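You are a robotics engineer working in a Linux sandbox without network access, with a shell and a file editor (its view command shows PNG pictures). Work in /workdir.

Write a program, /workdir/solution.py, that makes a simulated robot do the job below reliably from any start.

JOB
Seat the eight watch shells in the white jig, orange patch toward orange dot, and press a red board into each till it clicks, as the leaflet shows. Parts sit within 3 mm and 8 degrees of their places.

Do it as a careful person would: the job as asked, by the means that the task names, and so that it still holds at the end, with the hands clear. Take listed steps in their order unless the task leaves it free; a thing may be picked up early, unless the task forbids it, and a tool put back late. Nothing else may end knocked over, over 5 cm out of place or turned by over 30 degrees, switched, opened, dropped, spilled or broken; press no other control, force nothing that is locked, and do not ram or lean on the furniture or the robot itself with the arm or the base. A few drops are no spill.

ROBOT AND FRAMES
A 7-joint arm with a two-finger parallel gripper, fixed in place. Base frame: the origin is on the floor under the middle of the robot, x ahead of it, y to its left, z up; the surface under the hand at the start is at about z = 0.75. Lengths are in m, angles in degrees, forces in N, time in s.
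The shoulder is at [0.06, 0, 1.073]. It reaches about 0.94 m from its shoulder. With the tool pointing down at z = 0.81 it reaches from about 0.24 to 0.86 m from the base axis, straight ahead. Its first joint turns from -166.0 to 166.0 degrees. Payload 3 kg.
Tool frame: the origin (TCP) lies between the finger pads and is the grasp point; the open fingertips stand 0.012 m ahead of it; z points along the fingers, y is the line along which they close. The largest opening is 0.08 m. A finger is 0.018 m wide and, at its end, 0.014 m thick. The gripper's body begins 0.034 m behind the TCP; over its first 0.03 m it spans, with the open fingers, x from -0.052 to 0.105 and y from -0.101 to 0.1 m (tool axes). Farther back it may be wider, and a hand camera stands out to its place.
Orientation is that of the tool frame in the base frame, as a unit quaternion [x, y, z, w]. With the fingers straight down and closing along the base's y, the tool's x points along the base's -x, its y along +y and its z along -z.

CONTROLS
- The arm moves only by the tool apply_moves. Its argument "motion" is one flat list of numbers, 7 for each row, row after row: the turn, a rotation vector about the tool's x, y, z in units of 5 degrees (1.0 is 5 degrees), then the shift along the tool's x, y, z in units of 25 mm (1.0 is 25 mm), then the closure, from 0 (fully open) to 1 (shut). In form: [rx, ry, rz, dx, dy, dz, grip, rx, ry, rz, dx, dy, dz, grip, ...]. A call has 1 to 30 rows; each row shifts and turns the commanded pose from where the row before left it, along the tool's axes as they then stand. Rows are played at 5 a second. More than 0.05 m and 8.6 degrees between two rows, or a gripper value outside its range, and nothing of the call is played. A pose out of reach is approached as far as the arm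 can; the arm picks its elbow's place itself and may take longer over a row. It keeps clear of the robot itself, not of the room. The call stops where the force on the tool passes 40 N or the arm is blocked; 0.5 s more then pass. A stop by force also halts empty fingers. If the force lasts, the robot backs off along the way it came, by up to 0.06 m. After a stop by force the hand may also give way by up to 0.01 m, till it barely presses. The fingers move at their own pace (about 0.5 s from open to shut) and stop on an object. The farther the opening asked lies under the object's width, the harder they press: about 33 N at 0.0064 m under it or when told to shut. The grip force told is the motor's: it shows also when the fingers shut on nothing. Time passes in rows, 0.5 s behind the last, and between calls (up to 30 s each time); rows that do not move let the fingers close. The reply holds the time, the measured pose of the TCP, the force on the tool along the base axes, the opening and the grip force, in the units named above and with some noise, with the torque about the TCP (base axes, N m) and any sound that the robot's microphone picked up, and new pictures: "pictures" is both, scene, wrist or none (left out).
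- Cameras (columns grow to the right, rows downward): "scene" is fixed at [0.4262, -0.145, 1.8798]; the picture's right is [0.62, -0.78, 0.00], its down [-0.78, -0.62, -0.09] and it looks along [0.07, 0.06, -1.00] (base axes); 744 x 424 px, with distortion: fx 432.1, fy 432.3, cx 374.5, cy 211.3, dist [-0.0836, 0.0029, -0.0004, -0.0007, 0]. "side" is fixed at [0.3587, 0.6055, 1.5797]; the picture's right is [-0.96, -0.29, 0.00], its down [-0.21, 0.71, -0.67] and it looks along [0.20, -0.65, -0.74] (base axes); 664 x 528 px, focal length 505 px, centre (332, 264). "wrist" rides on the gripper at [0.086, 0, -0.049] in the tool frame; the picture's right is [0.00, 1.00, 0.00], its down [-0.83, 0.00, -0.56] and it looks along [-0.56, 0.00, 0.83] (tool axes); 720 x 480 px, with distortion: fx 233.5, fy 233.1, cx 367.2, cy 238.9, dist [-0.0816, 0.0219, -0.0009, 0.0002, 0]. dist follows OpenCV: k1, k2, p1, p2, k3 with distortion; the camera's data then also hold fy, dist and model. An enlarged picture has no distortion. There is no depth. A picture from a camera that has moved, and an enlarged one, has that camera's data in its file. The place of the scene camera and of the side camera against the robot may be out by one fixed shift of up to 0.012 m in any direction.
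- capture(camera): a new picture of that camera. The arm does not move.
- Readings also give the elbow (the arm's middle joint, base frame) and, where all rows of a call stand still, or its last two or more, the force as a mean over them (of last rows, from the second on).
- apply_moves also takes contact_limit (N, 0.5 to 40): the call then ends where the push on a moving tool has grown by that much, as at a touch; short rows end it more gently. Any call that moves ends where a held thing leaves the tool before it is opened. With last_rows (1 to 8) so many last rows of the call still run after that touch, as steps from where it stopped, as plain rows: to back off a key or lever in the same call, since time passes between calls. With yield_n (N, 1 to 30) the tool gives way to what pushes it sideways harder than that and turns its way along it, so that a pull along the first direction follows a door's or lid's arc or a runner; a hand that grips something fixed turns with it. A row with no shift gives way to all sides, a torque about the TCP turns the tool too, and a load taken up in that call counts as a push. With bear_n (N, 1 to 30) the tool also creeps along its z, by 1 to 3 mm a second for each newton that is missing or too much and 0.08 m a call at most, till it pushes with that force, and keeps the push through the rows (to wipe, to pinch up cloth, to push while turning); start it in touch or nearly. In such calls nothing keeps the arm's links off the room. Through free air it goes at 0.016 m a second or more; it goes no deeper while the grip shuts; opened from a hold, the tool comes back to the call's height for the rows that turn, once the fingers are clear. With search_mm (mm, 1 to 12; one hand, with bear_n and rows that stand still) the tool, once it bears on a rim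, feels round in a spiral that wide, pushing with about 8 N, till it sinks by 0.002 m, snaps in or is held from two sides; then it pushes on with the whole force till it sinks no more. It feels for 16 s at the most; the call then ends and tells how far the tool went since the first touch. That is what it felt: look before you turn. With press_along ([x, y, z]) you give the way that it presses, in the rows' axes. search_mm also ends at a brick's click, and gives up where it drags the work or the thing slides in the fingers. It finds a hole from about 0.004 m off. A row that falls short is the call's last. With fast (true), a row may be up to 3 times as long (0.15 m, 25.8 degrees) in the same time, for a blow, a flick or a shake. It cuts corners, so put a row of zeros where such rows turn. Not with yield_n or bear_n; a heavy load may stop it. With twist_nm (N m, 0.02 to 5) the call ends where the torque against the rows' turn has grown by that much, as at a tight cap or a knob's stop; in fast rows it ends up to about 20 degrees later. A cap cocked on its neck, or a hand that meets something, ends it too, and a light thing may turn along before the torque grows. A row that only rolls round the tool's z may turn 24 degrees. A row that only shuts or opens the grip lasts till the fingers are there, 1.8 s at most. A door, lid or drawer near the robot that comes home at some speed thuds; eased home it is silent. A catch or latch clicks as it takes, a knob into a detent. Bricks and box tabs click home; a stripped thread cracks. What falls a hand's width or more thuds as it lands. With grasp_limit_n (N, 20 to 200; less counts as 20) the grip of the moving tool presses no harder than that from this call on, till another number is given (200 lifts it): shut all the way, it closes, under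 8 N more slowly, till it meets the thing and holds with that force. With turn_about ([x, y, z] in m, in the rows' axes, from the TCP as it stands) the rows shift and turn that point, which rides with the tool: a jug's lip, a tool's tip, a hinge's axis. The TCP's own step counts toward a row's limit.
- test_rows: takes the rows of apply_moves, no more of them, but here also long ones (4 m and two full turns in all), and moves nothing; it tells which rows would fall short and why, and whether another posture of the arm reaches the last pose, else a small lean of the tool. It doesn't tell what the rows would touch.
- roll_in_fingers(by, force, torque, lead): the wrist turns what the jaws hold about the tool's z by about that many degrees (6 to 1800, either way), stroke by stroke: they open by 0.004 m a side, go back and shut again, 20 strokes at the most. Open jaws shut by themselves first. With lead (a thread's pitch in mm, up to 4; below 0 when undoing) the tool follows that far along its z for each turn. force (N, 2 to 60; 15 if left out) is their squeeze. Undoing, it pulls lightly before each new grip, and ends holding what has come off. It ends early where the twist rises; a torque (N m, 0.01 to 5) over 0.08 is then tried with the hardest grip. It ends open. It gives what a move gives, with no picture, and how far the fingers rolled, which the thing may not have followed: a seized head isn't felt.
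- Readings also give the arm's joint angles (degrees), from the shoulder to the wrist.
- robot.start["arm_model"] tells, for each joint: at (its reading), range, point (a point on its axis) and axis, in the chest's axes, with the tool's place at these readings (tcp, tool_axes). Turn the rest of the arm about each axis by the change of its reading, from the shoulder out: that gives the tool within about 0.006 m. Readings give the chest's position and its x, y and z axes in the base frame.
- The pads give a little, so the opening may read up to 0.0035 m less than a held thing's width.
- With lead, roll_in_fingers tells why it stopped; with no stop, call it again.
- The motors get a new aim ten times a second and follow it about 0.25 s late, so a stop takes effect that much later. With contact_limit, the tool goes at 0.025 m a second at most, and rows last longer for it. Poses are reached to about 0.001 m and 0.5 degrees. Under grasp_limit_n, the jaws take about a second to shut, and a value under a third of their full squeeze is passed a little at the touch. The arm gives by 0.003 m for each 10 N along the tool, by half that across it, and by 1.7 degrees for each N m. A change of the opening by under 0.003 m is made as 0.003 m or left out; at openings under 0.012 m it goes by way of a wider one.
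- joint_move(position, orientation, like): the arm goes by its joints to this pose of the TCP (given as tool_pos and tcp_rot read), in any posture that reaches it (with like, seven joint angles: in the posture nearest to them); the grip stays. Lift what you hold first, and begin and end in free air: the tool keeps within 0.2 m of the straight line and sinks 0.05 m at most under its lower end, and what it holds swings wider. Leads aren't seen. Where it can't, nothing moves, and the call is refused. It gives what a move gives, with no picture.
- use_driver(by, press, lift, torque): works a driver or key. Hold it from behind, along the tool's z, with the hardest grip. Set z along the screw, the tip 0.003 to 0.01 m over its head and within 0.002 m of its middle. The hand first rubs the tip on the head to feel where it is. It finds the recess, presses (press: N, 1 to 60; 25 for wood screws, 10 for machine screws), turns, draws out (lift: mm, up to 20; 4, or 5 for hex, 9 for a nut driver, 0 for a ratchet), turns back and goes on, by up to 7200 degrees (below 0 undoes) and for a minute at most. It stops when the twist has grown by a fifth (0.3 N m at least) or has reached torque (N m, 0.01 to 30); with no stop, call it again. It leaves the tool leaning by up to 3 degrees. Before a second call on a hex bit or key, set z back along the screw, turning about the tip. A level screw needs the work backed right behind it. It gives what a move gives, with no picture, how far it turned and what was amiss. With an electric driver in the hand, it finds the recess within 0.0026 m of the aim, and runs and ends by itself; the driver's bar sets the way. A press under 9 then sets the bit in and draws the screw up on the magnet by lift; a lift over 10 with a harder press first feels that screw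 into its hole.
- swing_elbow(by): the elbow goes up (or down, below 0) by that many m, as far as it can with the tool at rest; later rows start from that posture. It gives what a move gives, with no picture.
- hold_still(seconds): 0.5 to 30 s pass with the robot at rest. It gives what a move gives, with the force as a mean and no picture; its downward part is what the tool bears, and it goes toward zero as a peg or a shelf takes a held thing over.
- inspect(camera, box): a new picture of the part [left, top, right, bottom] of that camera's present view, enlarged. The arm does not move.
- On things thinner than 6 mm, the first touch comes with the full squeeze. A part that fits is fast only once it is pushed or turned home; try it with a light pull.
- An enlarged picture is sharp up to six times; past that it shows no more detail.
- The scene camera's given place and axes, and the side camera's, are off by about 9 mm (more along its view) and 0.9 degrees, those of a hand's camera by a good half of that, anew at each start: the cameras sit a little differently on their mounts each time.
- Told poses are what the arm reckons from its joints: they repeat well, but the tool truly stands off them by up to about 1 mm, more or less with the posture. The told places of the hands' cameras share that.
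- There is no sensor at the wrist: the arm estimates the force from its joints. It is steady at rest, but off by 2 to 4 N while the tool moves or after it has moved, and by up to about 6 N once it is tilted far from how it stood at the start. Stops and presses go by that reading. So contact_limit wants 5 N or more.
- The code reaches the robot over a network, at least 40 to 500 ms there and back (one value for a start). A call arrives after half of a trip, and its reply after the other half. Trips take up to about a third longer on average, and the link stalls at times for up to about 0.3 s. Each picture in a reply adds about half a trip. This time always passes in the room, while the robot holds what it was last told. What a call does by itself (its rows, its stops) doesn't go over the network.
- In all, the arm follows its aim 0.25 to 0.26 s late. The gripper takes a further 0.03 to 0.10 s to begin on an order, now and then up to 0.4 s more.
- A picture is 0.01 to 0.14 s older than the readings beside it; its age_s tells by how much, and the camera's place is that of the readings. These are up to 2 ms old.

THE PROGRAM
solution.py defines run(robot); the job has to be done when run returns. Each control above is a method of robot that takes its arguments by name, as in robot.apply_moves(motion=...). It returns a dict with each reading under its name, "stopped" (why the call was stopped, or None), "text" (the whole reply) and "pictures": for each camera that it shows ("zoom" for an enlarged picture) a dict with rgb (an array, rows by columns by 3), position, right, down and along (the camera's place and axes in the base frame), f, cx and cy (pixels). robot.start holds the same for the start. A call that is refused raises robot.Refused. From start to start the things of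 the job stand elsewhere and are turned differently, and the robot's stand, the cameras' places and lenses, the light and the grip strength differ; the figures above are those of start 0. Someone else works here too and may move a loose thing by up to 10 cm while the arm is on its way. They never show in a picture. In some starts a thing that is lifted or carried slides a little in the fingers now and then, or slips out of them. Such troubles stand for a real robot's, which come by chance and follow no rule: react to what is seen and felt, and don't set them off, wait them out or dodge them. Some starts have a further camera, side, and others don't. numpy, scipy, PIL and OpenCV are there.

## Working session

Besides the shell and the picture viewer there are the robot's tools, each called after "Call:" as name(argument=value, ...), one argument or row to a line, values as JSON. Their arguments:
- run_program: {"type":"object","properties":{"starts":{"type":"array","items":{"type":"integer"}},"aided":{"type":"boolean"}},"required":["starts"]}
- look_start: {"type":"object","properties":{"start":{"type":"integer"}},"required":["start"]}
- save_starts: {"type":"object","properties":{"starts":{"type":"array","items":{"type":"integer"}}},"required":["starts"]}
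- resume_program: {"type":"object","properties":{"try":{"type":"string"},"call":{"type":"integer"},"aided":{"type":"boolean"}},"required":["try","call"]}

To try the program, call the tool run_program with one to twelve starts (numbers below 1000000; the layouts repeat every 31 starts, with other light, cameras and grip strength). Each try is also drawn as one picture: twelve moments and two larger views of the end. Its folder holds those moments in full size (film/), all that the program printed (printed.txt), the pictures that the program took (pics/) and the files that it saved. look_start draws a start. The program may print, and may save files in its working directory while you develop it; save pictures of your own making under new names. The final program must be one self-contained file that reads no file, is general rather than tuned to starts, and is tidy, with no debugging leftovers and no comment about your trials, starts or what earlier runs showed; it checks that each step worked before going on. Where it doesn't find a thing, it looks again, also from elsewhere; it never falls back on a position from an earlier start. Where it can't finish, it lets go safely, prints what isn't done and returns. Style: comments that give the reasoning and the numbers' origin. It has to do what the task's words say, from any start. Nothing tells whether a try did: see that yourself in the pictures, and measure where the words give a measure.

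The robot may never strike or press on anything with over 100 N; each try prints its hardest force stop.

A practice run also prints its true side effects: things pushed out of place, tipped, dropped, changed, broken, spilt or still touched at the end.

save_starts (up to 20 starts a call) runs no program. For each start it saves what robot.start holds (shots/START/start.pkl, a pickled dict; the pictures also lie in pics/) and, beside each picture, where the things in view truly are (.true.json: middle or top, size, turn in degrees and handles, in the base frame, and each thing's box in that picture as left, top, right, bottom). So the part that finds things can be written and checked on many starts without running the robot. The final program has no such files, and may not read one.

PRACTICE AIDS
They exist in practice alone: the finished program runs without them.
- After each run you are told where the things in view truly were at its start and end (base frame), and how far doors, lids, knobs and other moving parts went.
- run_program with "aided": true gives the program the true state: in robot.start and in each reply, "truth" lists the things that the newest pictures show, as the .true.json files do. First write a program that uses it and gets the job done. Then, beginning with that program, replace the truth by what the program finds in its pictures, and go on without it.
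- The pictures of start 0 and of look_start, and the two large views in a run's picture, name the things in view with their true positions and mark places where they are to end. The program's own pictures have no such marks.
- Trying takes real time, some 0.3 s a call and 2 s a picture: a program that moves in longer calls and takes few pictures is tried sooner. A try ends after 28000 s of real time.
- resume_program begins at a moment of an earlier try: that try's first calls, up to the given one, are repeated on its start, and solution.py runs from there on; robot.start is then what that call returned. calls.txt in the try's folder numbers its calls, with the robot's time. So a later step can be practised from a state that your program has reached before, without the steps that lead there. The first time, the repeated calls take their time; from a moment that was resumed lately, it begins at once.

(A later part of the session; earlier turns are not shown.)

```bash
cd /workdir && cat mk.sh && cat src/d_job.py
```

```text
#!/bin/sh
# mk.sh [extra files]: builds solution.py
cd /workdir; cat src/a_vision.py src/b_arm.py src/c_place.py src/d_job.py > dev/sol.py; cat dev/sol.py "$@" > solution.py; python3 -m py_compile solution.py && wc -l dev/sol.py; rm -rf __pycache__


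# ---------------------------------------------------------------- the job

HOVER = 55 * MM   # From this far back the camera sees a part whole, past the fingertips.
LET_GO = 11 * MM  # Opened by this, the fingers clear a nest's floor, 7.6 mm wider than a shell.


def hand_points(opening, kind=None, held=None):
    """Points on the hand and on what it holds, in the tool's frame."""
    load = [carry(held, kind.body)] if kind else []
    return np.vstack([HAND_POINTS, finger_points(opening)] + load)


class Job:
    def __init__(self, robot):
        self.robot, self.arm = robot, Arm(robot)
        self.grips = {kind: all_grips(kind) for kind in (SHELL, BOARD)}
        self.jig = self.terrain = None
        self.home = self.arm.tool
        self.parts = []           # All that are known, but for the one in the hand.
        self.load = None          # The part in the hand, posed in the tool's frame.
        self.failed_grips = []    # Tool poses that were tried in vain.
        self.stuck = []           # Places of parts that can't be got loose.
        self.surveys = 0
        self.surveyed = False     # Whether the loose parts lie where they were last seen.

    # ------------------------------------------------------------ getting about

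    def hand(self):
        load = (self.load.kind, self.load.pose) if self.load else ()
        return hand_points(self.arm.opening, *load)

    def heights(self, without=None):
        return self.terrain.with_parts([part for part in self.parts if part is not without])

    def travel(self, goal):
        """Go up, across and down to a pose. The way is kept low, so that a part that slips
        falls only a few cm, but over anything loose, which may have been moved."""
        arm, points = self.arm, self.hand()
        heights = cv2.dilate(np.maximum(self.heights(), self.terrain.table + 0.04), np.ones((21, 21)))
        straight = arm.route(goal)
        swell, routes = np.sin(np.linspace(0, np.pi, len(straight)))[:, None], []
        sideways = unit(np.cross(UP, straight[:, :3, 3] - SHOULDER))
        # A bow gets round the leaflet or the robot's base; a lean keeps the wrist bent in a turn.
        for bow, lean in product((0, -0.06, 0.06, -0.14, 0.14), (0, 20)):
            turns = Rotation.from_rotvec(lean * swell * sideways, degrees=True).as_matrix()
            route = twist_evenly(pose(turns @ straight[:, :3, :3],
                                      straight[:, :3, 3] + bow * swell * self.jig[:3, 1]))
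            swept = carry(route, points)
            lifts = (self.terrain.under(swept, heights) - swept[..., 2]).max(axis=1) + 0.008
            route[:, 2, 3] = np.maximum(route[:, 2, 3], (route[:, 2, 3] + lifts).max())
            cost = (300 * abs(bow) + 0.2 * lean + 600 * ramp(lifts.max())
                    + np.minimum(strain(route), 2000).mean())
            routes.append((cost, list(route)))
        route = min(routes, key=lambda entry: entry[0])[1]
        arm.run_through([route[0], *route, route[-1], goal])  # Doubled, corners aren't cut.
        arm.raise_elbow()

    def rise(self, by=0.045):
        self.arm.move(shift(z=by) @ self.arm.tool)

    # ------------------------------------------------------------ looking

    def find_jig(self):
        """Find the jig, first toward the table's middle as the scene camera shows it, and
        calibrate the wrist camera on it."""
        arm = self.arm
        scene = View(self.robot.capture(camera="scene")["pictures"]["scene"])
        table = blobs(colours(scene.rgb)["table"], 3000)
        middle = np.median(scene.on_plane(np.vstack(table)[::20], TABLE_Z), axis=0) if table \
            else arm.tool[:3, 3]
        for turn, reach in ((0, 0.53), (0, 0.44), (25, 0.5), (-25, 0.5), (50, 0.5), (-50, 0.5)):
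            goal = (shift(*SHOULDER[:2]) @ spin("z", heading(middle - SHOULDER) + turn)
                    @ shift(reach, 0, TABLE_Z + 0.24) @ DOWN)
            arm.run_through(twist_evenly(arm.route(goal)))
            jig = spot_jig(arm.picture())
            if jig is not None:
                break
        else:
            raise Trouble("the jig isn't to be seen")
        self.jig, self.terrain = jig, Terrain(jig)
        # Turns about the vertical show the camera's sideways error, leans its error in height.
        views = []
        for yaw, pitch, roll, height in ((90, 0, 18, 0.11), (90, 0, -18, 0.11), (180, 25, 0, 0.13),
                                         (170, 0, 0, 0.13), (90, 0, 0, 0.11), (10, 25, 0, 0.13),
                                         (0, 0, 0, 0.07)):
            self.travel(jig @ shift(z=height) @ spin("z", yaw) @ DOWN @ spin("y", pitch) @ spin("x", roll))
            views.append(arm.picture())
        arm.correction, self.jig = calibrate(views, jig)
        self.terrain = Terrain(self.jig)
        self.home = self.jig @ shift(0, -0.1, 0.3) @ spin("z", 90) @ DOWN

    def look_at(self, kind, point, tries=2):
        """The pose of a part of this kind near a point, from close by, or None. Glare or a
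        battery may hide it, so each further try is from another side."""
        tools = np.concatenate([shift(*point) @ spin("z", np.arange(0, 360, 15)) @ DOWN @ shift(x, 0, -z)
                                for x, z in ((0, 0.12), (0.07, 0.13), (0.15, 0.2))])
        heights, points = self.heights(), self.hand()
        costs = (strain(tools) + 300 * norm(tools[:, :3, 3] - point, axis=1)
                 + 0.05 * angle(tools[:, :3, 0], self.arm.tool[:3, 0]))
        fits = [(FAIR_FIT, None)]
        for _ in range(tries):
            index, _ = cheapest(
                costs, lambda i: 20 * self.terrain.crowding(carry(tools[i], points), heights))
            if index is None:
                break
            self.travel(tools[index])
            fits.append(search(self.arm.close_up(point, 0.04), kind, point, 0.025))
            if fits[-1][0] > GOOD_FIT:
                break
            costs += 100 * (angle(tools[:, :3, 0], tools[index, :3, 0]) < 80)
        return best_fit(fits)[1]

    def survey(self):
        """Map the table from above, and look closely at all that may be a loose part."""
        self.arm.open(FULL_OPENING)
        # The fingers pass over the leaflet's top. Each survey is from somewhat other places.
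        aside, back = ((0, 0.1), (0.05, 0.15), (-0.05, 0.06))[self.surveys % 3]
        self.surveys += 1
        views = []
        for x in (0, -0.3, 0.3):
            self.travel(self.jig @ shift(x + aside, -back, 0.36) @ spin("z", 90) @ DOWN)
            views.append(self.arm.picture())
        self.terrain = Terrain(self.jig, views)
        self.parts = [part for part in self.parts if part.nest is not None]
        # Of several sightings of one thing, that from the nearest camera is kept.
        sightings = sorted(((norm(point - view.pose[:3, 3]), kind, point) for view in views
                            for kind, point in self.terrain.sightings(view)), key=lambda s: s[0])
        waiting = []
        for _, kind, point in sightings:
            if not any(kind is other and norm(point - place) < 0.022 for other, place in waiting):
                waiting.append((kind, point))
        while waiting:
            # Boards come first, since their dark pieces may have been taken for shells.
            waiting.sort(key=lambda s: (s[0] is SHELL, norm(s[1] - self.arm.tool[:3, 3])))
            kind, point = waiting.pop(0)
            known = any(norm(part.body - point, axis=1).min() < 0.01 if kind is SHELL
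                        else part.kind is BOARD and norm((part.place - point)[:2]) < 0.018
                        for part in self.parts)
            if not known and sum(part.kind is kind for part in self.parts) < len(NESTS):
                self.note(kind, self.look_at(kind, point))
        self.surveyed = True

    def note(self, kind, frame):
        """Enter a part that was seen at this pose, if any; gives its entry."""
        if frame is None:
            return None
        part = next((part for part in self.parts
                     if part.kind is kind and apart(part.pose, frame)[0] < 0.01), None)
        if part is None:
            part = Part(kind, frame)
            self.parts.append(part)
        if not part.clicked:  # Lifting a board that has clicked would take its shell along.
            part.pose = frame
            part.nest = next((nest for nest in range(len(NESTS)) if self.sits(kind, frame, nest)), None)
        return part

    def sits(self, kind, frame, nest):
        """Whether a part at this pose is down in that nest. The limits are its play there and
        the error of measuring; on a guide or a rim it would be 3.5 mm higher or tilted."""
        local = inv(self.jig @ NESTS[nest] @ shift(z=kind.seat_z)) @ frame
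        return (norm(local[:2, 3]) < 2.5 * MM and abs(local[2, 3]) < 1.8 * MM
                and tilt(local) < 3.5 and abs(heading(local[:3, 0])) < 7)

    def seated(self, kind, nest):
        return next((part for part in self.parts if part.kind is kind and part.nest == nest), None)

    def look_again(self, kind, guess, within=0.012):
        """The pose of a part that is in view from where the hand is, or None."""
        return locate(self.arm.close_up(guess[:3, 3], 0.02 + within), kind, guess, within)

    def look_for(self, kind, guess):
        """The same, but going to look from other sides if need be."""
        frame = self.look_again(kind, guess)
        return self.look_at(kind, guess[:3, 3], tries=3) if frame is None else frame

    def check_load(self):
        """Measure how the part lies in the fingers; tells whether it was seen."""
        if not self.arm.holding:
            raise Trouble(f"the {self.load.kind.name} slipped out of the fingers")
        frame = self.look_again(self.load.kind, self.arm.tool @ self.load.pose, 0.015)
        if frame is not None:
            self.load.pose = inv(self.arm.tool) @ frame
        return frame is not None

    # ------------------------------------------------------------ taking and putting down

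    def best_grip(self, part):
        """The best grip on a part as it lies, and its cost."""
        grips, heights = self.grips[part.kind], self.heights(without=part)
        tools = part.pose @ np.array([grip.tool for grip in grips])
        costs = (np.array([grip.cost for grip in grips]) + 0.2 * (180 - tilt(tools))
                 + 0.05 * angle(tools[:, :3, 0], self.arm.tool[:3, 0])
                 + np.maximum(strain(tools), strain(tools @ shift(z=-HOVER))))
        for failed in self.failed_grips:
            costs += 35 * ((norm(tools[:, :3, 3] - failed[:3, 3], axis=1) < 0.012)
                           & (norm(tools[:, :3, :3] - failed[:3, :3], axis=(1, 2)) < 0.4))
        way_in = pose(place=np.outer((0, -0.012, -HOVER), UP))
        index, cost = cheapest(costs, lambda i: self.terrain.crowding(
            carry(tools[i] @ way_in, hand_points(grips[i].opening)).reshape(-1, 3), heights))
        # Lifting it would throw over a part that leans on it, so that one should go first.
        for other in self.parts:
            if other is not part and norm(other.place - part.place) < 0.07:
                gaps = other.body[:, None] - part.body
                over = gaps[norm(gaps[..., :2], axis=2) < 3 * MM, 2]
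                cost += 300 * (len(over) > 0 and over.mean() > 0)
        return (None if index is None else grips[index]), cost

    def grasp(self, part):
        """Look at a part once more from just above it, and shut the fingers on it."""
        arm, (grip, _) = self.arm, self.best_grip(part)
        for _ in range(3):
            if grip is None:
                break
            arm.open(grip.opening)
            self.failed_grips.append(part.pose @ grip.tool)  # Struck off again if it works.
            self.travel(part.pose @ grip.tool @ shift(z=-HOVER))
            self.failed_grips.pop()
            frame = self.look_for(part.kind, part.pose)
            if frame is None or apart(frame, part.pose)[0] > 6 * MM:
                raise Trouble(f"the {part.kind.name} is no longer where it was")
            part.pose = frame
            grip, _ = self.best_grip(part)
            if grip and apart(arm.tool, part.pose @ grip.tool)[1] < 15:
                break
        if grip is None:
            raise Trouble(f"no grip reaches the {part.kind.name} at {part.place.round(2)}")
        tool = part.pose @ grip.tool
        self.failed_grips.append(tool)
        if abs(arm.opening - grip.opening) > MM:
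            arm.open(grip.opening)
        distance, turn = apart(arm.tool, tool @ shift(z=-HOVER))
        if distance > 6 * MM or turn > 4:
            self.travel(tool @ shift(z=-HOVER))
        arm.move(tool @ shift(z=-0.02))
        if arm.feel(tool) > 3 * MM:
            raise Trouble(f"the hand touched something on its way to the {part.kind.name}")
        arm.open(0)
        if not arm.holding or abs(arm.opening - grip.width) > 3 * MM:
            arm.open(grip.opening)
            raise Trouble(f"the fingers didn't get hold of the {part.kind.name}")
        self.failed_grips.pop()
        self.parts.remove(part)
        self.load = Part(part.kind, grip.held)

    def pick(self, parts):
        """Take the easiest of these parts and lift it. A board that is wedged between the nests
        is eased out, with a new look and a new grip after each try."""
        arm, futile = self.arm, 0
        part = min(parts, key=lambda part: self.best_grip(part)[1])
        for _ in range(8):
            self.grasp(part)
            ways = ways_out(inv(self.jig) @ part.pose) if part.kind is BOARD else []
            if ways:
                arm.open(0, force=200)
                for force, turn, length in ways[futile % len(ways)]:
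                    arm.ease(self.jig[:3, :3] @ force, self.jig[:3, :3] @ turn, length)
            if arm.feel(shift(z=0.012) @ arm.tool, force=14) < 3 * MM and arm.holding:
                return self.rise(0.021)
            before, part = part.body, self.leave()
            futile += norm(part.body - before, axis=1).max() < 2 * MM
            if futile > 3:
                break
        self.stuck.append(part.place)
        raise Trouble(f"the {part.kind.name} at {part.place.round(2)} is stuck")

    def release(self):
        """Let go and draw back; gives the pose that the part should have."""
        frame = self.arm.tool @ self.load.pose
        self.arm.open(self.arm.opening + LET_GO)
        self.load = None
        self.arm.move(self.arm.tool @ shift(z=-0.015), step=4 * MM)
        self.arm.move(self.arm.aim @ shift(z=0.015 - HOVER))
        return frame

    def leave(self):
        """Let go of the part and see how it lies; gives its entry."""
        kind = self.load.kind
        part = self.note(kind, self.look_for(kind, self.release()))
        if part is None:
            raise Trouble(f"the {kind.name} isn't where it was let go")
        return part

    def set_aside(self):
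        """Put the part in the hand on a free spot of the table, where it is easy to take."""
        kind, terrain, heights = self.load.kind, self.terrain, self.heights()
        free = cv2.distanceTransform(np.uint8(heights < terrain.table + MM), cv2.DIST_L2, 5) * MM
        # The table reaches 350 mm in front of the jig and 550 to its sides.
        spots = carry(self.jig, lattice(range(-420, 421, 20), range(-280, 101, 20), [-PLATE / MM]))
        spots = spots[terrain.under(spots, free) > 0.052]
        frames = (pose(self.jig[:3, :3], spots)[:, None] @ spin("z", np.arange(0, 360, 45))).reshape(-1, 4, 4)
        tools, next_tools = frames @ inv(self.load.pose), frames @ shift(*kind.grip_at) @ DOWN
        costs = strain(tools) + 3 * strain(next_tools) + 0.02 * angle(frames[:, :3, 0], self.jig[:3, 0])
        costs += 40 * sum(norm(frames[:, :3, 3] - end[:3, 3], axis=1) for end in (self.jig, self.arm.tool))
        points, next_points = self.hand(), hand_points(0.04) - (0, 0, kind.grip_depth)
        index, _ = cheapest(costs, lambda i: 5 * terrain.crowding(
            np.vstack([carry(tools[i], points), carry(next_tools[i], next_points)]) + 4 * MM * UP, heights))
        if index is None:
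            raise Trouble(f"there is no spot to put the {kind.name} down")
        self.travel(shift(z=0.03) @ tools[index])
        self.check_load()
        self.arm.move(shift(z=0.012) @ frames[index] @ inv(self.load.pose))
        self.arm.feel(frames[index] @ inv(self.load.pose), MM)
        return self.leave()

    # ------------------------------------------------------------ assembling

    def fits_as_held(self, nest, slack=0):
        """Whether the part can go in as it is held: the hand about upright and clear of
        everything, its fingers in the gaps of the nest."""
        kind = self.load.kind
        tool = NESTS[nest] @ shift(z=kind.seat_z) @ inv(self.load.pose)
        return (abs(angle(tool[:3, 1], np.array(kind.grips[0][0])) - 90) > 78 - slack
                and tilt(tool) > 150 - slack
                and np.isfinite(strain(self.jig @ tool) + self.terrain.crowding(
                    carry(self.jig @ tool, hand_points(self.arm.opening + LET_GO)), self.heights())))

    def find_seat(self, kind, nest):
        """Where the part has to go, measured in the posture that will put it there: the arm's
        errors of up to 1 mm change with its posture, and the fits have no more play than that."""
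        seat = self.jig @ NESTS[nest]
        # Up and back, so that the part in the hand doesn't hide its seat.
        tool = seat @ inv(self.load.pose)
        self.travel(pose(place=0.055 * UP - 0.022 * unit(tool[:3, 0] * (1, 1, 0))) @ tool)
        if kind is SHELL:
            view = self.arm.picture()
            floor = sample(view.rgb, view.project(carry(seat, lattice(range(-16, 13, 2), range(-14, 15, 2), [0])))[None])
            if np.mean(colours(floor)["pale"] & (floor[..., 1] > 0.5 * floor[..., 1].max())) < 0.9:
                raise Trouble("something lies in the nest")
            dots = [(n, pixel) for n, pixel in measure_dots(view, self.jig)
                    if norm(DOTS[n] - DOTS[nest]) < 0.11]
            # The pull toward no shift is a dot's error, 0.15 mm, over the arm's, 0.6 mm.
            fit = least_squares(lambda x: np.r_[dot_misses(view, shift(*x * MM) @ self.jig, dots), x / 4],
                                np.zeros(3))
            return shift(*fit.x * MM) @ seat
        shell = self.seated(SHELL, nest)
        frame = self.look_again(SHELL, shell.pose, 0.008)
        if frame is None or not self.sits(SHELL, frame, nest):
            shell.nest = None
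            raise Trouble("the shell isn't free in its nest")
        return levelled(frame) @ shift(*BOARD_AIM)

    def put_in(self, nest):
        """Lower the part in the hand into its nest and let go of it there."""
        arm, kind = self.arm, self.load.kind
        seat = self.find_seat(kind, nest)
        arm.clicked = False  # A light catch may already click as the board is set down.
        for _ in range(4):
            arm.move(shift(z=0.013) @ seat @ inv(self.load.pose))
            if not (self.check_load() and self.fits_as_held(nest, slack=6)):
                break
            # Rims and guides stand 4 mm over the seat; the last correction is made above them.
            arm.move(shift(z=0.007) @ seat @ inv(self.load.pose), step=2 * MM)
            arm.feel(seat @ inv(self.load.pose), MM, force=7)
            if not self.check_load():
                break
            local = inv(seat) @ arm.tool @ self.load.pose
            if arm.clicked or (local[2, 3] < 1.3 * MM and tilt(local) < 3):
                part = self.note(kind, self.look_again(kind, self.release(), 0.008))
                if part is None or part.nest != nest:
                    raise Trouble(f"the {kind.name} didn't stay in its seat")
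                return
        raise Trouble(f"the {kind.name} doesn't go in as it is held")

    def press(self, board):
        """Press a board with the shut fingers until it clicks."""
        arm = self.arm
        # The shut fingertips are 26 x 18 mm and only fit lengthwise into the shell.
        on_top = shift(z=BOARD_TOP + TIP) @ spin("z", 90) @ DOWN
        self.travel(shift(z=0.045) @ levelled(board.pose) @ on_top)
        arm.open(0)
        nest, frame = board.nest, self.look_again(BOARD, board.pose, 0.008)
        if frame is None or not self.sits(BOARD, frame, nest):
            board.nest = None
            raise Trouble("the board doesn't lie in its shell")
        touch = levelled(frame) @ on_top
        arm.move(shift(z=0.005) @ touch)
        idle = arm.reading["ft_force"][2]
        # The arm gives by 1 mm for 2 to 3 N. Push fits take up to 25 N; it stops itself at 40.
        for depth in np.arange(2, 20, 1.5) * MM:
            free = arm.follow(line(arm.aim, shift(z=-depth) @ touch, 1.6 * MM), pressing=True)
            if arm.clicked or not free or arm.reading["ft_force"][2] - idle > 33:
                break
        board.clicked, arm.clicked = arm.clicked, False
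        arm.move(shift(z=0.03) @ touch, step=6 * MM)
        if not board.clicked:
            raise Trouble("the board didn't click")

    def loose(self, kind=None):
        return [part for part in self.parts if part.nest is None and kind in (None, part.kind)
                and not self.stuck_near(part.place, 0.008)]

    def stuck_near(self, point, within):
        return any(norm(place - point) < within for place in self.stuck)

    def in_the_way(self):
        """Loose parts on the plate, or where the last batteries and the fingers stand out over it."""
        return [part for part in self.loose() if np.any(np.all(
            abs(carry(inv(self.jig), part.body)[:, :2] - (0.008, 0)) < (0.142, 0.076), axis=1))]

    def is_done(self, kind, nest):
        part = self.seated(kind, nest)
        return part is not None and (kind is SHELL or part.clicked)

    def fill(self, kind, nest):
        """Get a part of this kind into that nest; a board is also pressed home."""
        if not self.surveyed:
            self.survey()
        for _ in range(len(self.in_the_way())):
            self.pick(self.in_the_way())
            self.check_load()
            self.set_aside()
        if not self.seated(kind, nest):
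            choice = self.loose(kind)
            if not choice:
                raise Trouble(f"no loose {kind.name} is to be seen")
            for _ in range(3):
                self.pick(choice)
                if self.check_load() and self.fits_as_held(nest):
                    break
                choice = [self.set_aside()]
            else:
                raise Trouble(f"the {kind.name} can't be held as it has to go in")
            self.put_in(nest)
        if kind is BOARD:
            self.press(self.seated(BOARD, nest))

    def check_nests(self):
        """Look at each finished module once more."""
        for board in [part for part in self.parts if part.clicked]:
            frame = self.look_at(BOARD, board.place, tries=3)
            if frame is None or not self.sits(BOARD, frame, board.nest):
                self.parts.remove(board)
                raise Trouble("a board has left its seat")

    def free_hand(self):
        """After a mishap: put down what is held, and draw the hand back."""
        arm = self.arm
        try:
            twist = arm.reading["joint angles"][6] + 45
            if abs(twist) > 160:  # At its end, the last joint bars any other move.
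                arm.move(arm.tool @ spin("z", -twist / 4))
            self.rise(0.03)
            arm.raise_elbow()
            if abs(arm.reading["joint angles"][4]) > 110 or arm.reading["joint angles"][5] < 3:
                arm.unwind(self.home)  # The wrist has flipped over.
            if self.load and arm.holding:
                self.check_load()
                self.set_aside()
        except (Trouble, self.robot.Refused) as trouble:
            print(f"While freeing the hand: {trouble}.")
            if self.load and arm.holding:  # Down where it is, until it touches.
                arm.feel(shift(z=self.terrain.table - arm.tool[2, 3]) @ arm.tool, force=6)
                arm.open(arm.opening + 8 * MM)
                arm.follow(line(arm.aim, arm.aim @ shift(z=-HOVER), 5 * MM))
        self.load = None

    def work(self):
        """Go through the leaflet's steps; gives those that are left."""
        steps = [(SHELL, 0), (BOARD, 0), *product((SHELL, BOARD), range(1, len(NESTS)))]
        failures, calibrated = Counter(), False
        while sum(failures.values()) < 30:
            step = next(((kind, nest) for kind, nest in steps
                         if not self.is_done(kind, nest) and failures[kind, nest] < 6
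                         and not self.stuck_near((self.jig @ NESTS[nest])[:3, 3], 0.05)
                         and (kind is SHELL or self.seated(SHELL, nest))), None)
            try:
                if not calibrated:
                    self.find_jig()
                    calibrated = True
                if step is None:
                    self.check_nests()
                    self.travel(self.home)
                    break
                self.fill(*step)
            except (Trouble, self.robot.Refused) as trouble:
                print(f"Trouble: {trouble}.")
                failures[step] += 1
                self.surveyed = False
                self.free_hand()
        return [step for step in steps if not self.is_done(*step)]


def run(robot):
    left = Job(robot).work()
    if left:
        print("Not done:", ", ".join(f"{kind.name} in nest {nest + 1}" for kind, nest in left))
    else:
        print("All eight shells are seated, and each board has clicked home.")
```

```bash
cd /workdir && cat src/b_arm.py && cat dev/debug.py dev/t6.py dev/t6b.py
```

```text
# ---------------------------------------------------------------- the arm

SHOULDER = np.array([0.06, 0.0, 1.073])
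DOWN = spin("y", 180)  # The fingers point down and the camera is on the side of -x.
FULL_OPENING = 0.08
TIP = 0.012            # From the TCP to the fingertips.
GRIP_FORCE = 20        # The least there is.
TOUCH_FORCE = 9        # Well over the force reading's error of 4 N.


def ramp(values):
    return np.maximum(values, 0)


def wrapped(degrees):
    return (degrees + 180) % 360 - 180


def posture(tools):
    """With the elbow up: the reach to spare and about the wrist's three joint angles, the last
    one from the middle of its range. The lengths are those of robot.start["arm_model"]."""
    upper_arm, forearm_length, kink, offset, hand = 0.3266, 0.3928, np.radians(12.1), 0.088, 0.207
    x, y, z = (tools[..., :3, i] for i in range(3))
    knuckle = tools[..., :3, 3] - hand * z - SHOULDER
    aside = ahead = unit(np.cross(z, np.cross(UP, knuckle)))
    for _ in range(4):  # The forearm's line and the wrist's place depend on each other.
        wrist = knuckle - offset * aside
        span, out = norm(wrist, axis=-1), unit(wrist * (1, 1, 0))
        cosine = (span ** 2 + forearm_length ** 2 - upper_arm ** 2) / (2 * span * forearm_length)
        slope = (np.arcsin(wrist[..., 2] / span) - np.arccos(np.clip(cosine, -1, 1)) - kink)[..., None]
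        forearm = out * np.cos(slope) + UP * np.sin(slope)
        # A nearly straight wrist could roll any way; it is taken to stay as it usually is.
        aside = unit(forearm - dot(forearm, z)[..., None] * z
                     + ramp(0.3 - dot(forearm, ahead))[..., None] * ahead)
    twist = np.degrees(np.arctan2(dot(aside, y), -dot(aside, x)))
    return (upper_arm + forearm_length - span, angle(aside, ahead), 90 - angle(forearm, ahead),
            wrapped(twist + 45))


def strain(tools):
    """How awkward these poses are for the arm. It is infinite out of reach and near the joints'
    ends: a bend of -33 degrees and a twist of 164, which is less certain with a straight wrist."""
    spare, roll, bend, twist = posture(tools)
    twist = abs(twist) + 1.5 * ramp(20 - bend)
    cost = 1500 * ramp(0.025 - spare) + ramp(22 - bend) + 0.3 * ramp(roll - 45) + 2 * ramp(twist - 140)
    return np.where((spare > 0.002) & (bend > -20) & (roll < 100) & (twist < 161), cost, np.inf)


def lean_and_yaw(tool):
    """A tool's turn as a lean (rotation vector) that follows a turn about the vertical."""
    lean = unit(np.cross(-UP, tool[:3, 2])) * np.radians(angle(-UP, tool[:3, 2]))
    return lean, heading(-Rotation.from_rotvec(-lean).apply(tool[:3, 0]))


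def line(a, b, step, least=1):
    """Poses on the straight way from a to b, each within a row's limits of the one before."""
    (lean_a, yaw_a), (lean_b, yaw_b) = lean_and_yaw(a), lean_and_yaw(b)
    turn = wrapped(yaw_b - yaw_a)
    turning = abs(turn) + np.degrees(norm(lean_b - lean_a))
    count = int(np.ceil(max(least, apart(a, b)[0] / step, turning / 8)))
    parts = np.arange(1, count + 1) / count
    leans = Rotation.from_rotvec(lean_a + np.outer(parts, lean_b - lean_a)).as_matrix()
    places = a[:3, 3] + np.outer(parts, b[:3, 3] - a[:3, 3])
    return list(pose(leans, places) @ spin("z", yaw_a + parts * turn) @ DOWN)


def twist_evenly(route):
    """The route with the tool so turned that the last joint goes evenly from its first angle
    to its final one, and so never through the gap in its range."""
    twists = posture(route)[3]
    return route @ spin("z", np.linspace(twists[0], twists[-1], len(route)) - twists)


def finger_points(opening):
    """The fingers are 18 mm wide and 13.5 thick at the tips; behind the TCP they slant outward."""
    one = np.vstack([lattice(np.linspace(-9, 9, 7), np.linspace(0, 13.5 + 0.45 * ramp(-z), 6), [z])
                     for z in (12, 8, 4, 0, -6, -12, -20, -28)]) + (0, opening / 2, 0)
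    return np.vstack([one, one * (1, -1, 1)])


HAND_POINTS = np.vstack([
    lattice(np.linspace(-21, 21, 8), np.linspace(-102, 102, 35), [-32]),    # Underside, 2 mm spare.
    lattice((-27, 27), np.linspace(-104, 104, 27), [-44]),
    lattice((-34, 0, 34), np.linspace(-104, 104, 15), (-60, -100)),
    lattice([-54], np.linspace(-104, 104, 15), (-60, -100)),                # Cable.
    lattice(np.linspace(68, 107, 7), np.linspace(-17, 17, 6), (-34, -66)),  # Camera.
    lattice((-65, 0, 65), (-65, 0, 65), (-120, -200, -290))])               # Wrist.


class Arm:
    """Moves, grip and wrist camera, in poses of the base frame."""

    def __init__(self, robot):
        self.robot, self.reading = robot, robot.start
        self.aim = self.tool  # Rows go on from the commanded pose, so it is kept track of.
        self.closure = 1 - self.opening / FULL_OPENING
        self.clicked = False  # Whether a click has been heard since this was last cleared.
        self.first_picture = robot.start["pictures"]["wrist"]
        self.mount = inv(self.tool) @ View(self.first_picture).told
        self.correction = np.eye(4)

    @property
    def tool(self):
        return pose(Rotation.from_quat(self.reading["tcp_rot"]).as_matrix(), self.reading["tool_pos"])

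    @property
    def opening(self):
        return self.reading["gripper_width"]

    @property
    def holding(self):
        return self.closure == 1 and self.opening > 1.5 * MM

    def follow(self, poses, pressing=False, **options):
        """Play rows through these poses; tells whether they ran to their end."""
        for first in range(0, len(poses), 30):
            batch, motion = poses[first:first + 30], []
            for a, b in zip([self.aim] + batch, batch):
                step = inv(a) @ b
                motion += [*Rotation.from_matrix(step[:3, :3]).as_rotvec(degrees=True) / 5,
                           *step[:3, 3] / 0.025, np.clip(self.closure, 0, 1)]
            self.reading = self.robot.apply_moves(motion=[float(v) for v in motion], **options)
            self.clicked |= any(word in str(self.reading.get("heard")) for word in ("snap", "click"))
            self.aim = batch[-1]
            if self.reading["stopped"] or "out of reach" in self.reading["text"]:
                self.aim = self.tool
                return False
            if not pressing:
                # The tool scatters by 0.3 mm round its aim, so one reading only counts for a
                # third; a larger gap is no scatter.
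                gap = inv(self.aim) @ self.tool
                weight = 1 if norm(gap[:3, 3]) > 1.5 * MM else 1 / 3
                self.aim = self.aim @ nudge(
                    weight * np.r_[Rotation.from_matrix(gap[:3, :3]).as_rotvec(), gap[:3, 3]])
        return True

    def run_through(self, corners, step=0.035):
        """Go through free air from pose to pose. The still row at the end steadies pictures."""
        goal = corners[-1]
        for _ in range(3):
            rows = [row for a, b in zip([self.aim, *corners], corners) for row in line(a, b, step)]
            if not self.follow(rows + [goal]):
                raise Trouble(self.reading["stopped"] or "the way leads out of reach")
            distance, turn = apart(self.tool, goal)
            if distance < 1.5 * MM and turn < 1.5:
                return
            corners = [goal]
        raise Trouble("the arm doesn't get to its place")

    def move(self, goal, step=0.012):
        self.run_through([goal], step)

    def feel(self, goal, step=2 * MM, force=TOUCH_FORCE):
        """Go slowly until a touch; gives the way that was left."""
        self.follow(line(self.aim, goal, step), pressing=True, contact_limit=force)
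        return apart(self.tool, goal)[0]

    def ease(self, force, turn, length):
        """Push what is held with a steady force and turn it slowly, until it has gone that far
        or stays put. A wedged part only creeps, by 0.2 mm and 0.6 degrees a second."""
        start, shut, turned, trail = self.tool, self.opening, 0.0, []
        while self.holding and len(trail) < 150 and apart(self.tool, start)[0] < length:
            if self.opening < shut + 0.6 * MM:  # A part that lags in its turn prises the jaws open.
                turned = min(turned + 1.5, norm(turn))
            lack = (force + self.reading["ft_force"]) / 4 * MM  # Arm and pads give 1 mm for 4 N.
            goal = pose(Rotation.from_rotvec(turned * unit(turn), degrees=True).as_matrix() @ start[:3, :3],
                        self.aim[:3, 3] + lack / max(1, norm(lack) / (2.5 * MM)))
            self.follow(line(self.aim, goal, MM, least=5), pressing=True)
            trail.append(np.r_[self.tool[:3, 3] / MM, turned])
            if len(trail) > 8 and norm(trail[-1] - trail[-9]) < 0.6:
                break
        self.follow(line(self.aim, self.tool, 2 * MM), pressing=True)

    def open(self, opening, force=GRIP_FORCE):
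        self.closure = 1 - opening / FULL_OPENING
        self.follow([self.aim] * 3, pressing=True, grasp_limit_n=force)

    def route(self, goal):
        """The straight way from here to a pose, with poses enough for the last joint's turn."""
        twist = abs(posture(goal)[3] - posture(self.aim)[3])
        return np.array([self.aim] + line(self.aim, goal, 0.025, twist / 6))

    def raise_elbow(self):
        """The arm leaves its elbow wherever a turn has put it, but `posture` counts on it up."""
        if abs(self.reading["joint angles"][2]) > 20:
            self.reading = self.robot.swing_elbow(by=0.3)
            self.aim = self.tool

    def unwind(self, goal):
        """Go by the joints to a pose near the start's height, in the usual posture."""
        like = [float(heading(goal[:3, 3] - SHOULDER)), -10, 0, 130, 0, 60, 0]
        self.reading = self.robot.joint_move(
            position=goal[:3, 3].tolist(), like=like,
            orientation=Rotation.from_matrix(goal[:3, :3]).as_quat().tolist())
        self.aim = self.tool

    def picture(self):
        return View(self.robot.capture(camera="wrist")["pictures"]["wrist"], self.correction)

    def close_up(self, point, radius):
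        """An enlarged picture of what lies within `radius` of a point."""
        view = View(self.first_picture)
        view.pose = self.tool @ self.mount @ self.correction
        # Pictures are 3 by 2, and a box under 120 x 80 pixels gains no detail.
        half = np.clip(radius * view.scale(point), 40, view.size[1] / 2) * np.array([1.5, 1])
        middle = np.clip(view.project(point), half, view.size - half)
        box = [int(v) for v in (*(middle - half), *(middle + half))]
        view = View(self.robot.inspect(camera="wrist", box=box)["pictures"]["zoom"], self.correction)
        for finger in np.split(finger_points(self.opening), 2):
            for piece in finger[finger[:, 2] >= 0], finger[finger[:, 2] <= 0]:
                outline = cv2.convexHull(view.project(carry(self.tool, piece)).astype(np.int32))
                cv2.fillConvexPoly(view.fingers, outline, 1)
        return view


# ======== practice-only logging ========
import time as _time, traceback as _tb, pickle as _pk
np.set_printoptions(suppress=True, linewidth=200)
_J = []
_calls = open('readings.txt', 'w')
_pr, _log, _TR = print, open('log.txt', 'w'), []
def print(*a):
    _pr(*a, file=_log, flush=True)
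    if str(a[0]).startswith(('Trouble', 'While')): _TR.append(a); _pr('      ^^^^ at #%d' % _N[0], file=_log)
    if str(a[0]).startswith(('Not done', 'All eight', 'real')): _pr(*a)
def _t(): return '%6.1f' % _J[0].arm.reading['time_s'] if _J else ''
def _p(T): return 'None' if T is None else '%s yaw %.1f tilt %.1f' % ((T[:3,3]*1000).round(1), heading(T[:3,0]), tilt(T))
_N = [0]
def _wrap(cls, name, after=None, before=None):
    f = getattr(cls, name) if isinstance(cls, type) else cls[name]
    def g(*a, **k):
        if before: print(_t(), '#%d' % _N[0], name, '>', before(*a, **k))
        r = f(*a, **k)
        if after:
            s = after(r, *a, **k)
            if s is not None: print(_t(), '#%d' % _N[0], '  ', name, s)
        return r
    if isinstance(cls, type): setattr(cls, name, g)
    else: cls[name] = g
_S = [0]
_rf = refine
def refine(*a, **k):
    r = _rf(*a, **k); _S[0] = max(_S[0], r[0]); return r
def _share():
    s = _S[0]; _S[0] = 0; return 'share %.2f' % s
_wrap(Job, '__init__', lambda r, s, robot: _J.append(s))
_wrap(Job, 'fill', before=lambda s, k, n: '======== %s %d' % (k.name, n))
_wrap(Job, 'look_at', lambda r, s, k, p, **kw: '%s near %s: %s %s' % (k.name, p.round(3), _p(r), _share()))
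_wrap(Job, 'look_again', lambda r, s, k, g, *a: '%s: %s %s | vs guess %s' % (k.name, _p(r), _share(), '' if r is None else _p(inv(g) @ r)))
_wrap(Job, 'pick', lambda r, s, parts: 'held %s w %.1f joints %s' % (_p(inv(s.load.pose) @ DOWN), s.arm.opening*1000, s.arm.reading['joint angles']))
_wrap(Job, 'set_aside', lambda r, s: _p(r.pose), before=lambda s: 'ASIDE')
_wrap(Job, 'find_seat', lambda r, s, k, n: 'vs nest ' + _p(inv(s.jig @ NESTS[n]) @ r) + str(s.arm.reading['joint angles']))
_wrap(Job, 'note', lambda r, s, k, f: None if r is None or r.nest is None else 'IN NEST %d %s %s' % (r.nest, k.name, _p(inv(s.jig @ NESTS[r.nest]) @ f)))
def _sv(r, s):
    h = s.heights(); cv2.imwrite('map%d.png' % s.surveys, np.uint8(np.clip((h - s.terrain.table) * 7000 + 30, 0, 255))[::-1])
    _pk.dump(dict(jig=s.jig, corr=s.arm.correction, heights=cv2.imencode('.png', np.uint16(s.terrain.heights*10000))[1], parts=[(p.kind.name, p.pose, p.nest) for p in s.parts]), open('survey%d.pkl' % s.surveys, 'wb'))
    return 'SURVEY blue %s leaflet %s parts %s' % ([_p(b) for b in s.terrain.blue], None if s.terrain.leaflet is None else s.terrain.leaflet[:2].round(3).tolist(), Counter(p.kind.name for p in s.parts))
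_wrap(Job, 'survey', _sv)
_wrap(Arm, 'feel', lambda r, s, g, *a, **k: 'left %s F %s %s' % (((s.tool[:3,3]-g[:3,3])*1000).round(1), s.reading['ft_force'], s.reading['stopped'] or ''))
def _fo(r, s, poses, pressing=False, **k):
    R = s.reading
    if R['stopped'] or R.get('heard'): return 'stopped=%s heard=%s F %s at %s j %s' % (R['stopped'], R.get('heard'), R['ft_force'], R['tool_pos'], R['joint angles'])
_wrap(Arm, 'follow', _fo)
_wrap(globals(), 'spot_jig', lambda r, v: _p(r))
def _cal(r, views, jig):
    out = 'corr %s %s jig %s' % (Rotation.from_matrix(r[0][:3,:3]).as_rotvec(degrees=True).round(2), (r[0][:3,3]*1000).round(2), _p(r[1]))
    for v in views:
        d = measure_dots(v, r[1]); m = dot_misses(v, r[1], d).reshape(-1, 2)
        out += '\n      %d dots' % len(d) + ('' if not d else ' mean %s sd %s' % (m.mean(0).round(2), m.std(0).round(2)))
    return out
_wrap(globals(), 'calibrate', _cal)
class _R:
    def __init__(s, r): s.r = r; s.start = r.start; s.Refused = r.Refused
    def __getattr__(s, n):
        def f(**k):
            r = getattr(s.r, n)(**k); _N[0] += 1
            _pr(_N[0], n, len(k.get('motion', [])) // 7, *[r.get(q) for q in ('tool_pos', 'tcp_rot', 'ft_force', 'gripper_width', 'gripper_force', 'joint angles', 'stopped')], file=_calls, flush=True)
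            return r
        return f
_run = run
def run(robot):
    t = _time.time(); c = _time.process_time()
    _run(_R(robot)); print('real', round(_time.time() - t), 'cpu', round(_time.process_time() - c), 'troubles', len(_TR))
_wo = ways_out
def ways_out(L):
    r = _wo(L)
    if r: print('@@', _t(), 'WEDGED', _p(L), 'n', (L[:2,2]*57).round(1), [[(f.round().tolist(), t.round().tolist(), round(l*1000)) for f, t, l in w] for w in r[:2]])
    return r
_ea = Arm.ease
def _ease(s, f, t, l):
    a, n = s.tool, _N[0]; _ea(s, f, t, l); R = _J[0].jig[:3, :3]
    print('@@', _t(), 'ease', (f @ R).round(), (t @ R).round(), 'calls', _N[0] - n, 'went', ((s.tool - a)[:3, 3] @ R / MM).round(1), 'turn %.0f' % apart(a, s.tool)[1], 'w %.1f' % (s.opening / MM), 'grip', s.reading['gripper_force'])
Arm.ease = _ease
_sg = Terrain.sightings
Terrain.sightings = lambda s, v: [(k, p) for k, p in _sg(s, v) if k is BOARD and np.all(abs(carry(inv(s.jig), [p])[0,:2]) < (0.17, 0.09))]
def _run(robot):
    job = Job(robot); job.find_jig(); job.survey()
    for _ in range(4):
        if not job.in_the_way(): break
        try:
            job.pick(job.in_the_way()); job.check_load(); job.set_aside(); print('@@ done')
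        except Trouble as t:
            print('Trouble', t); job.free_hand(); job.survey()
```

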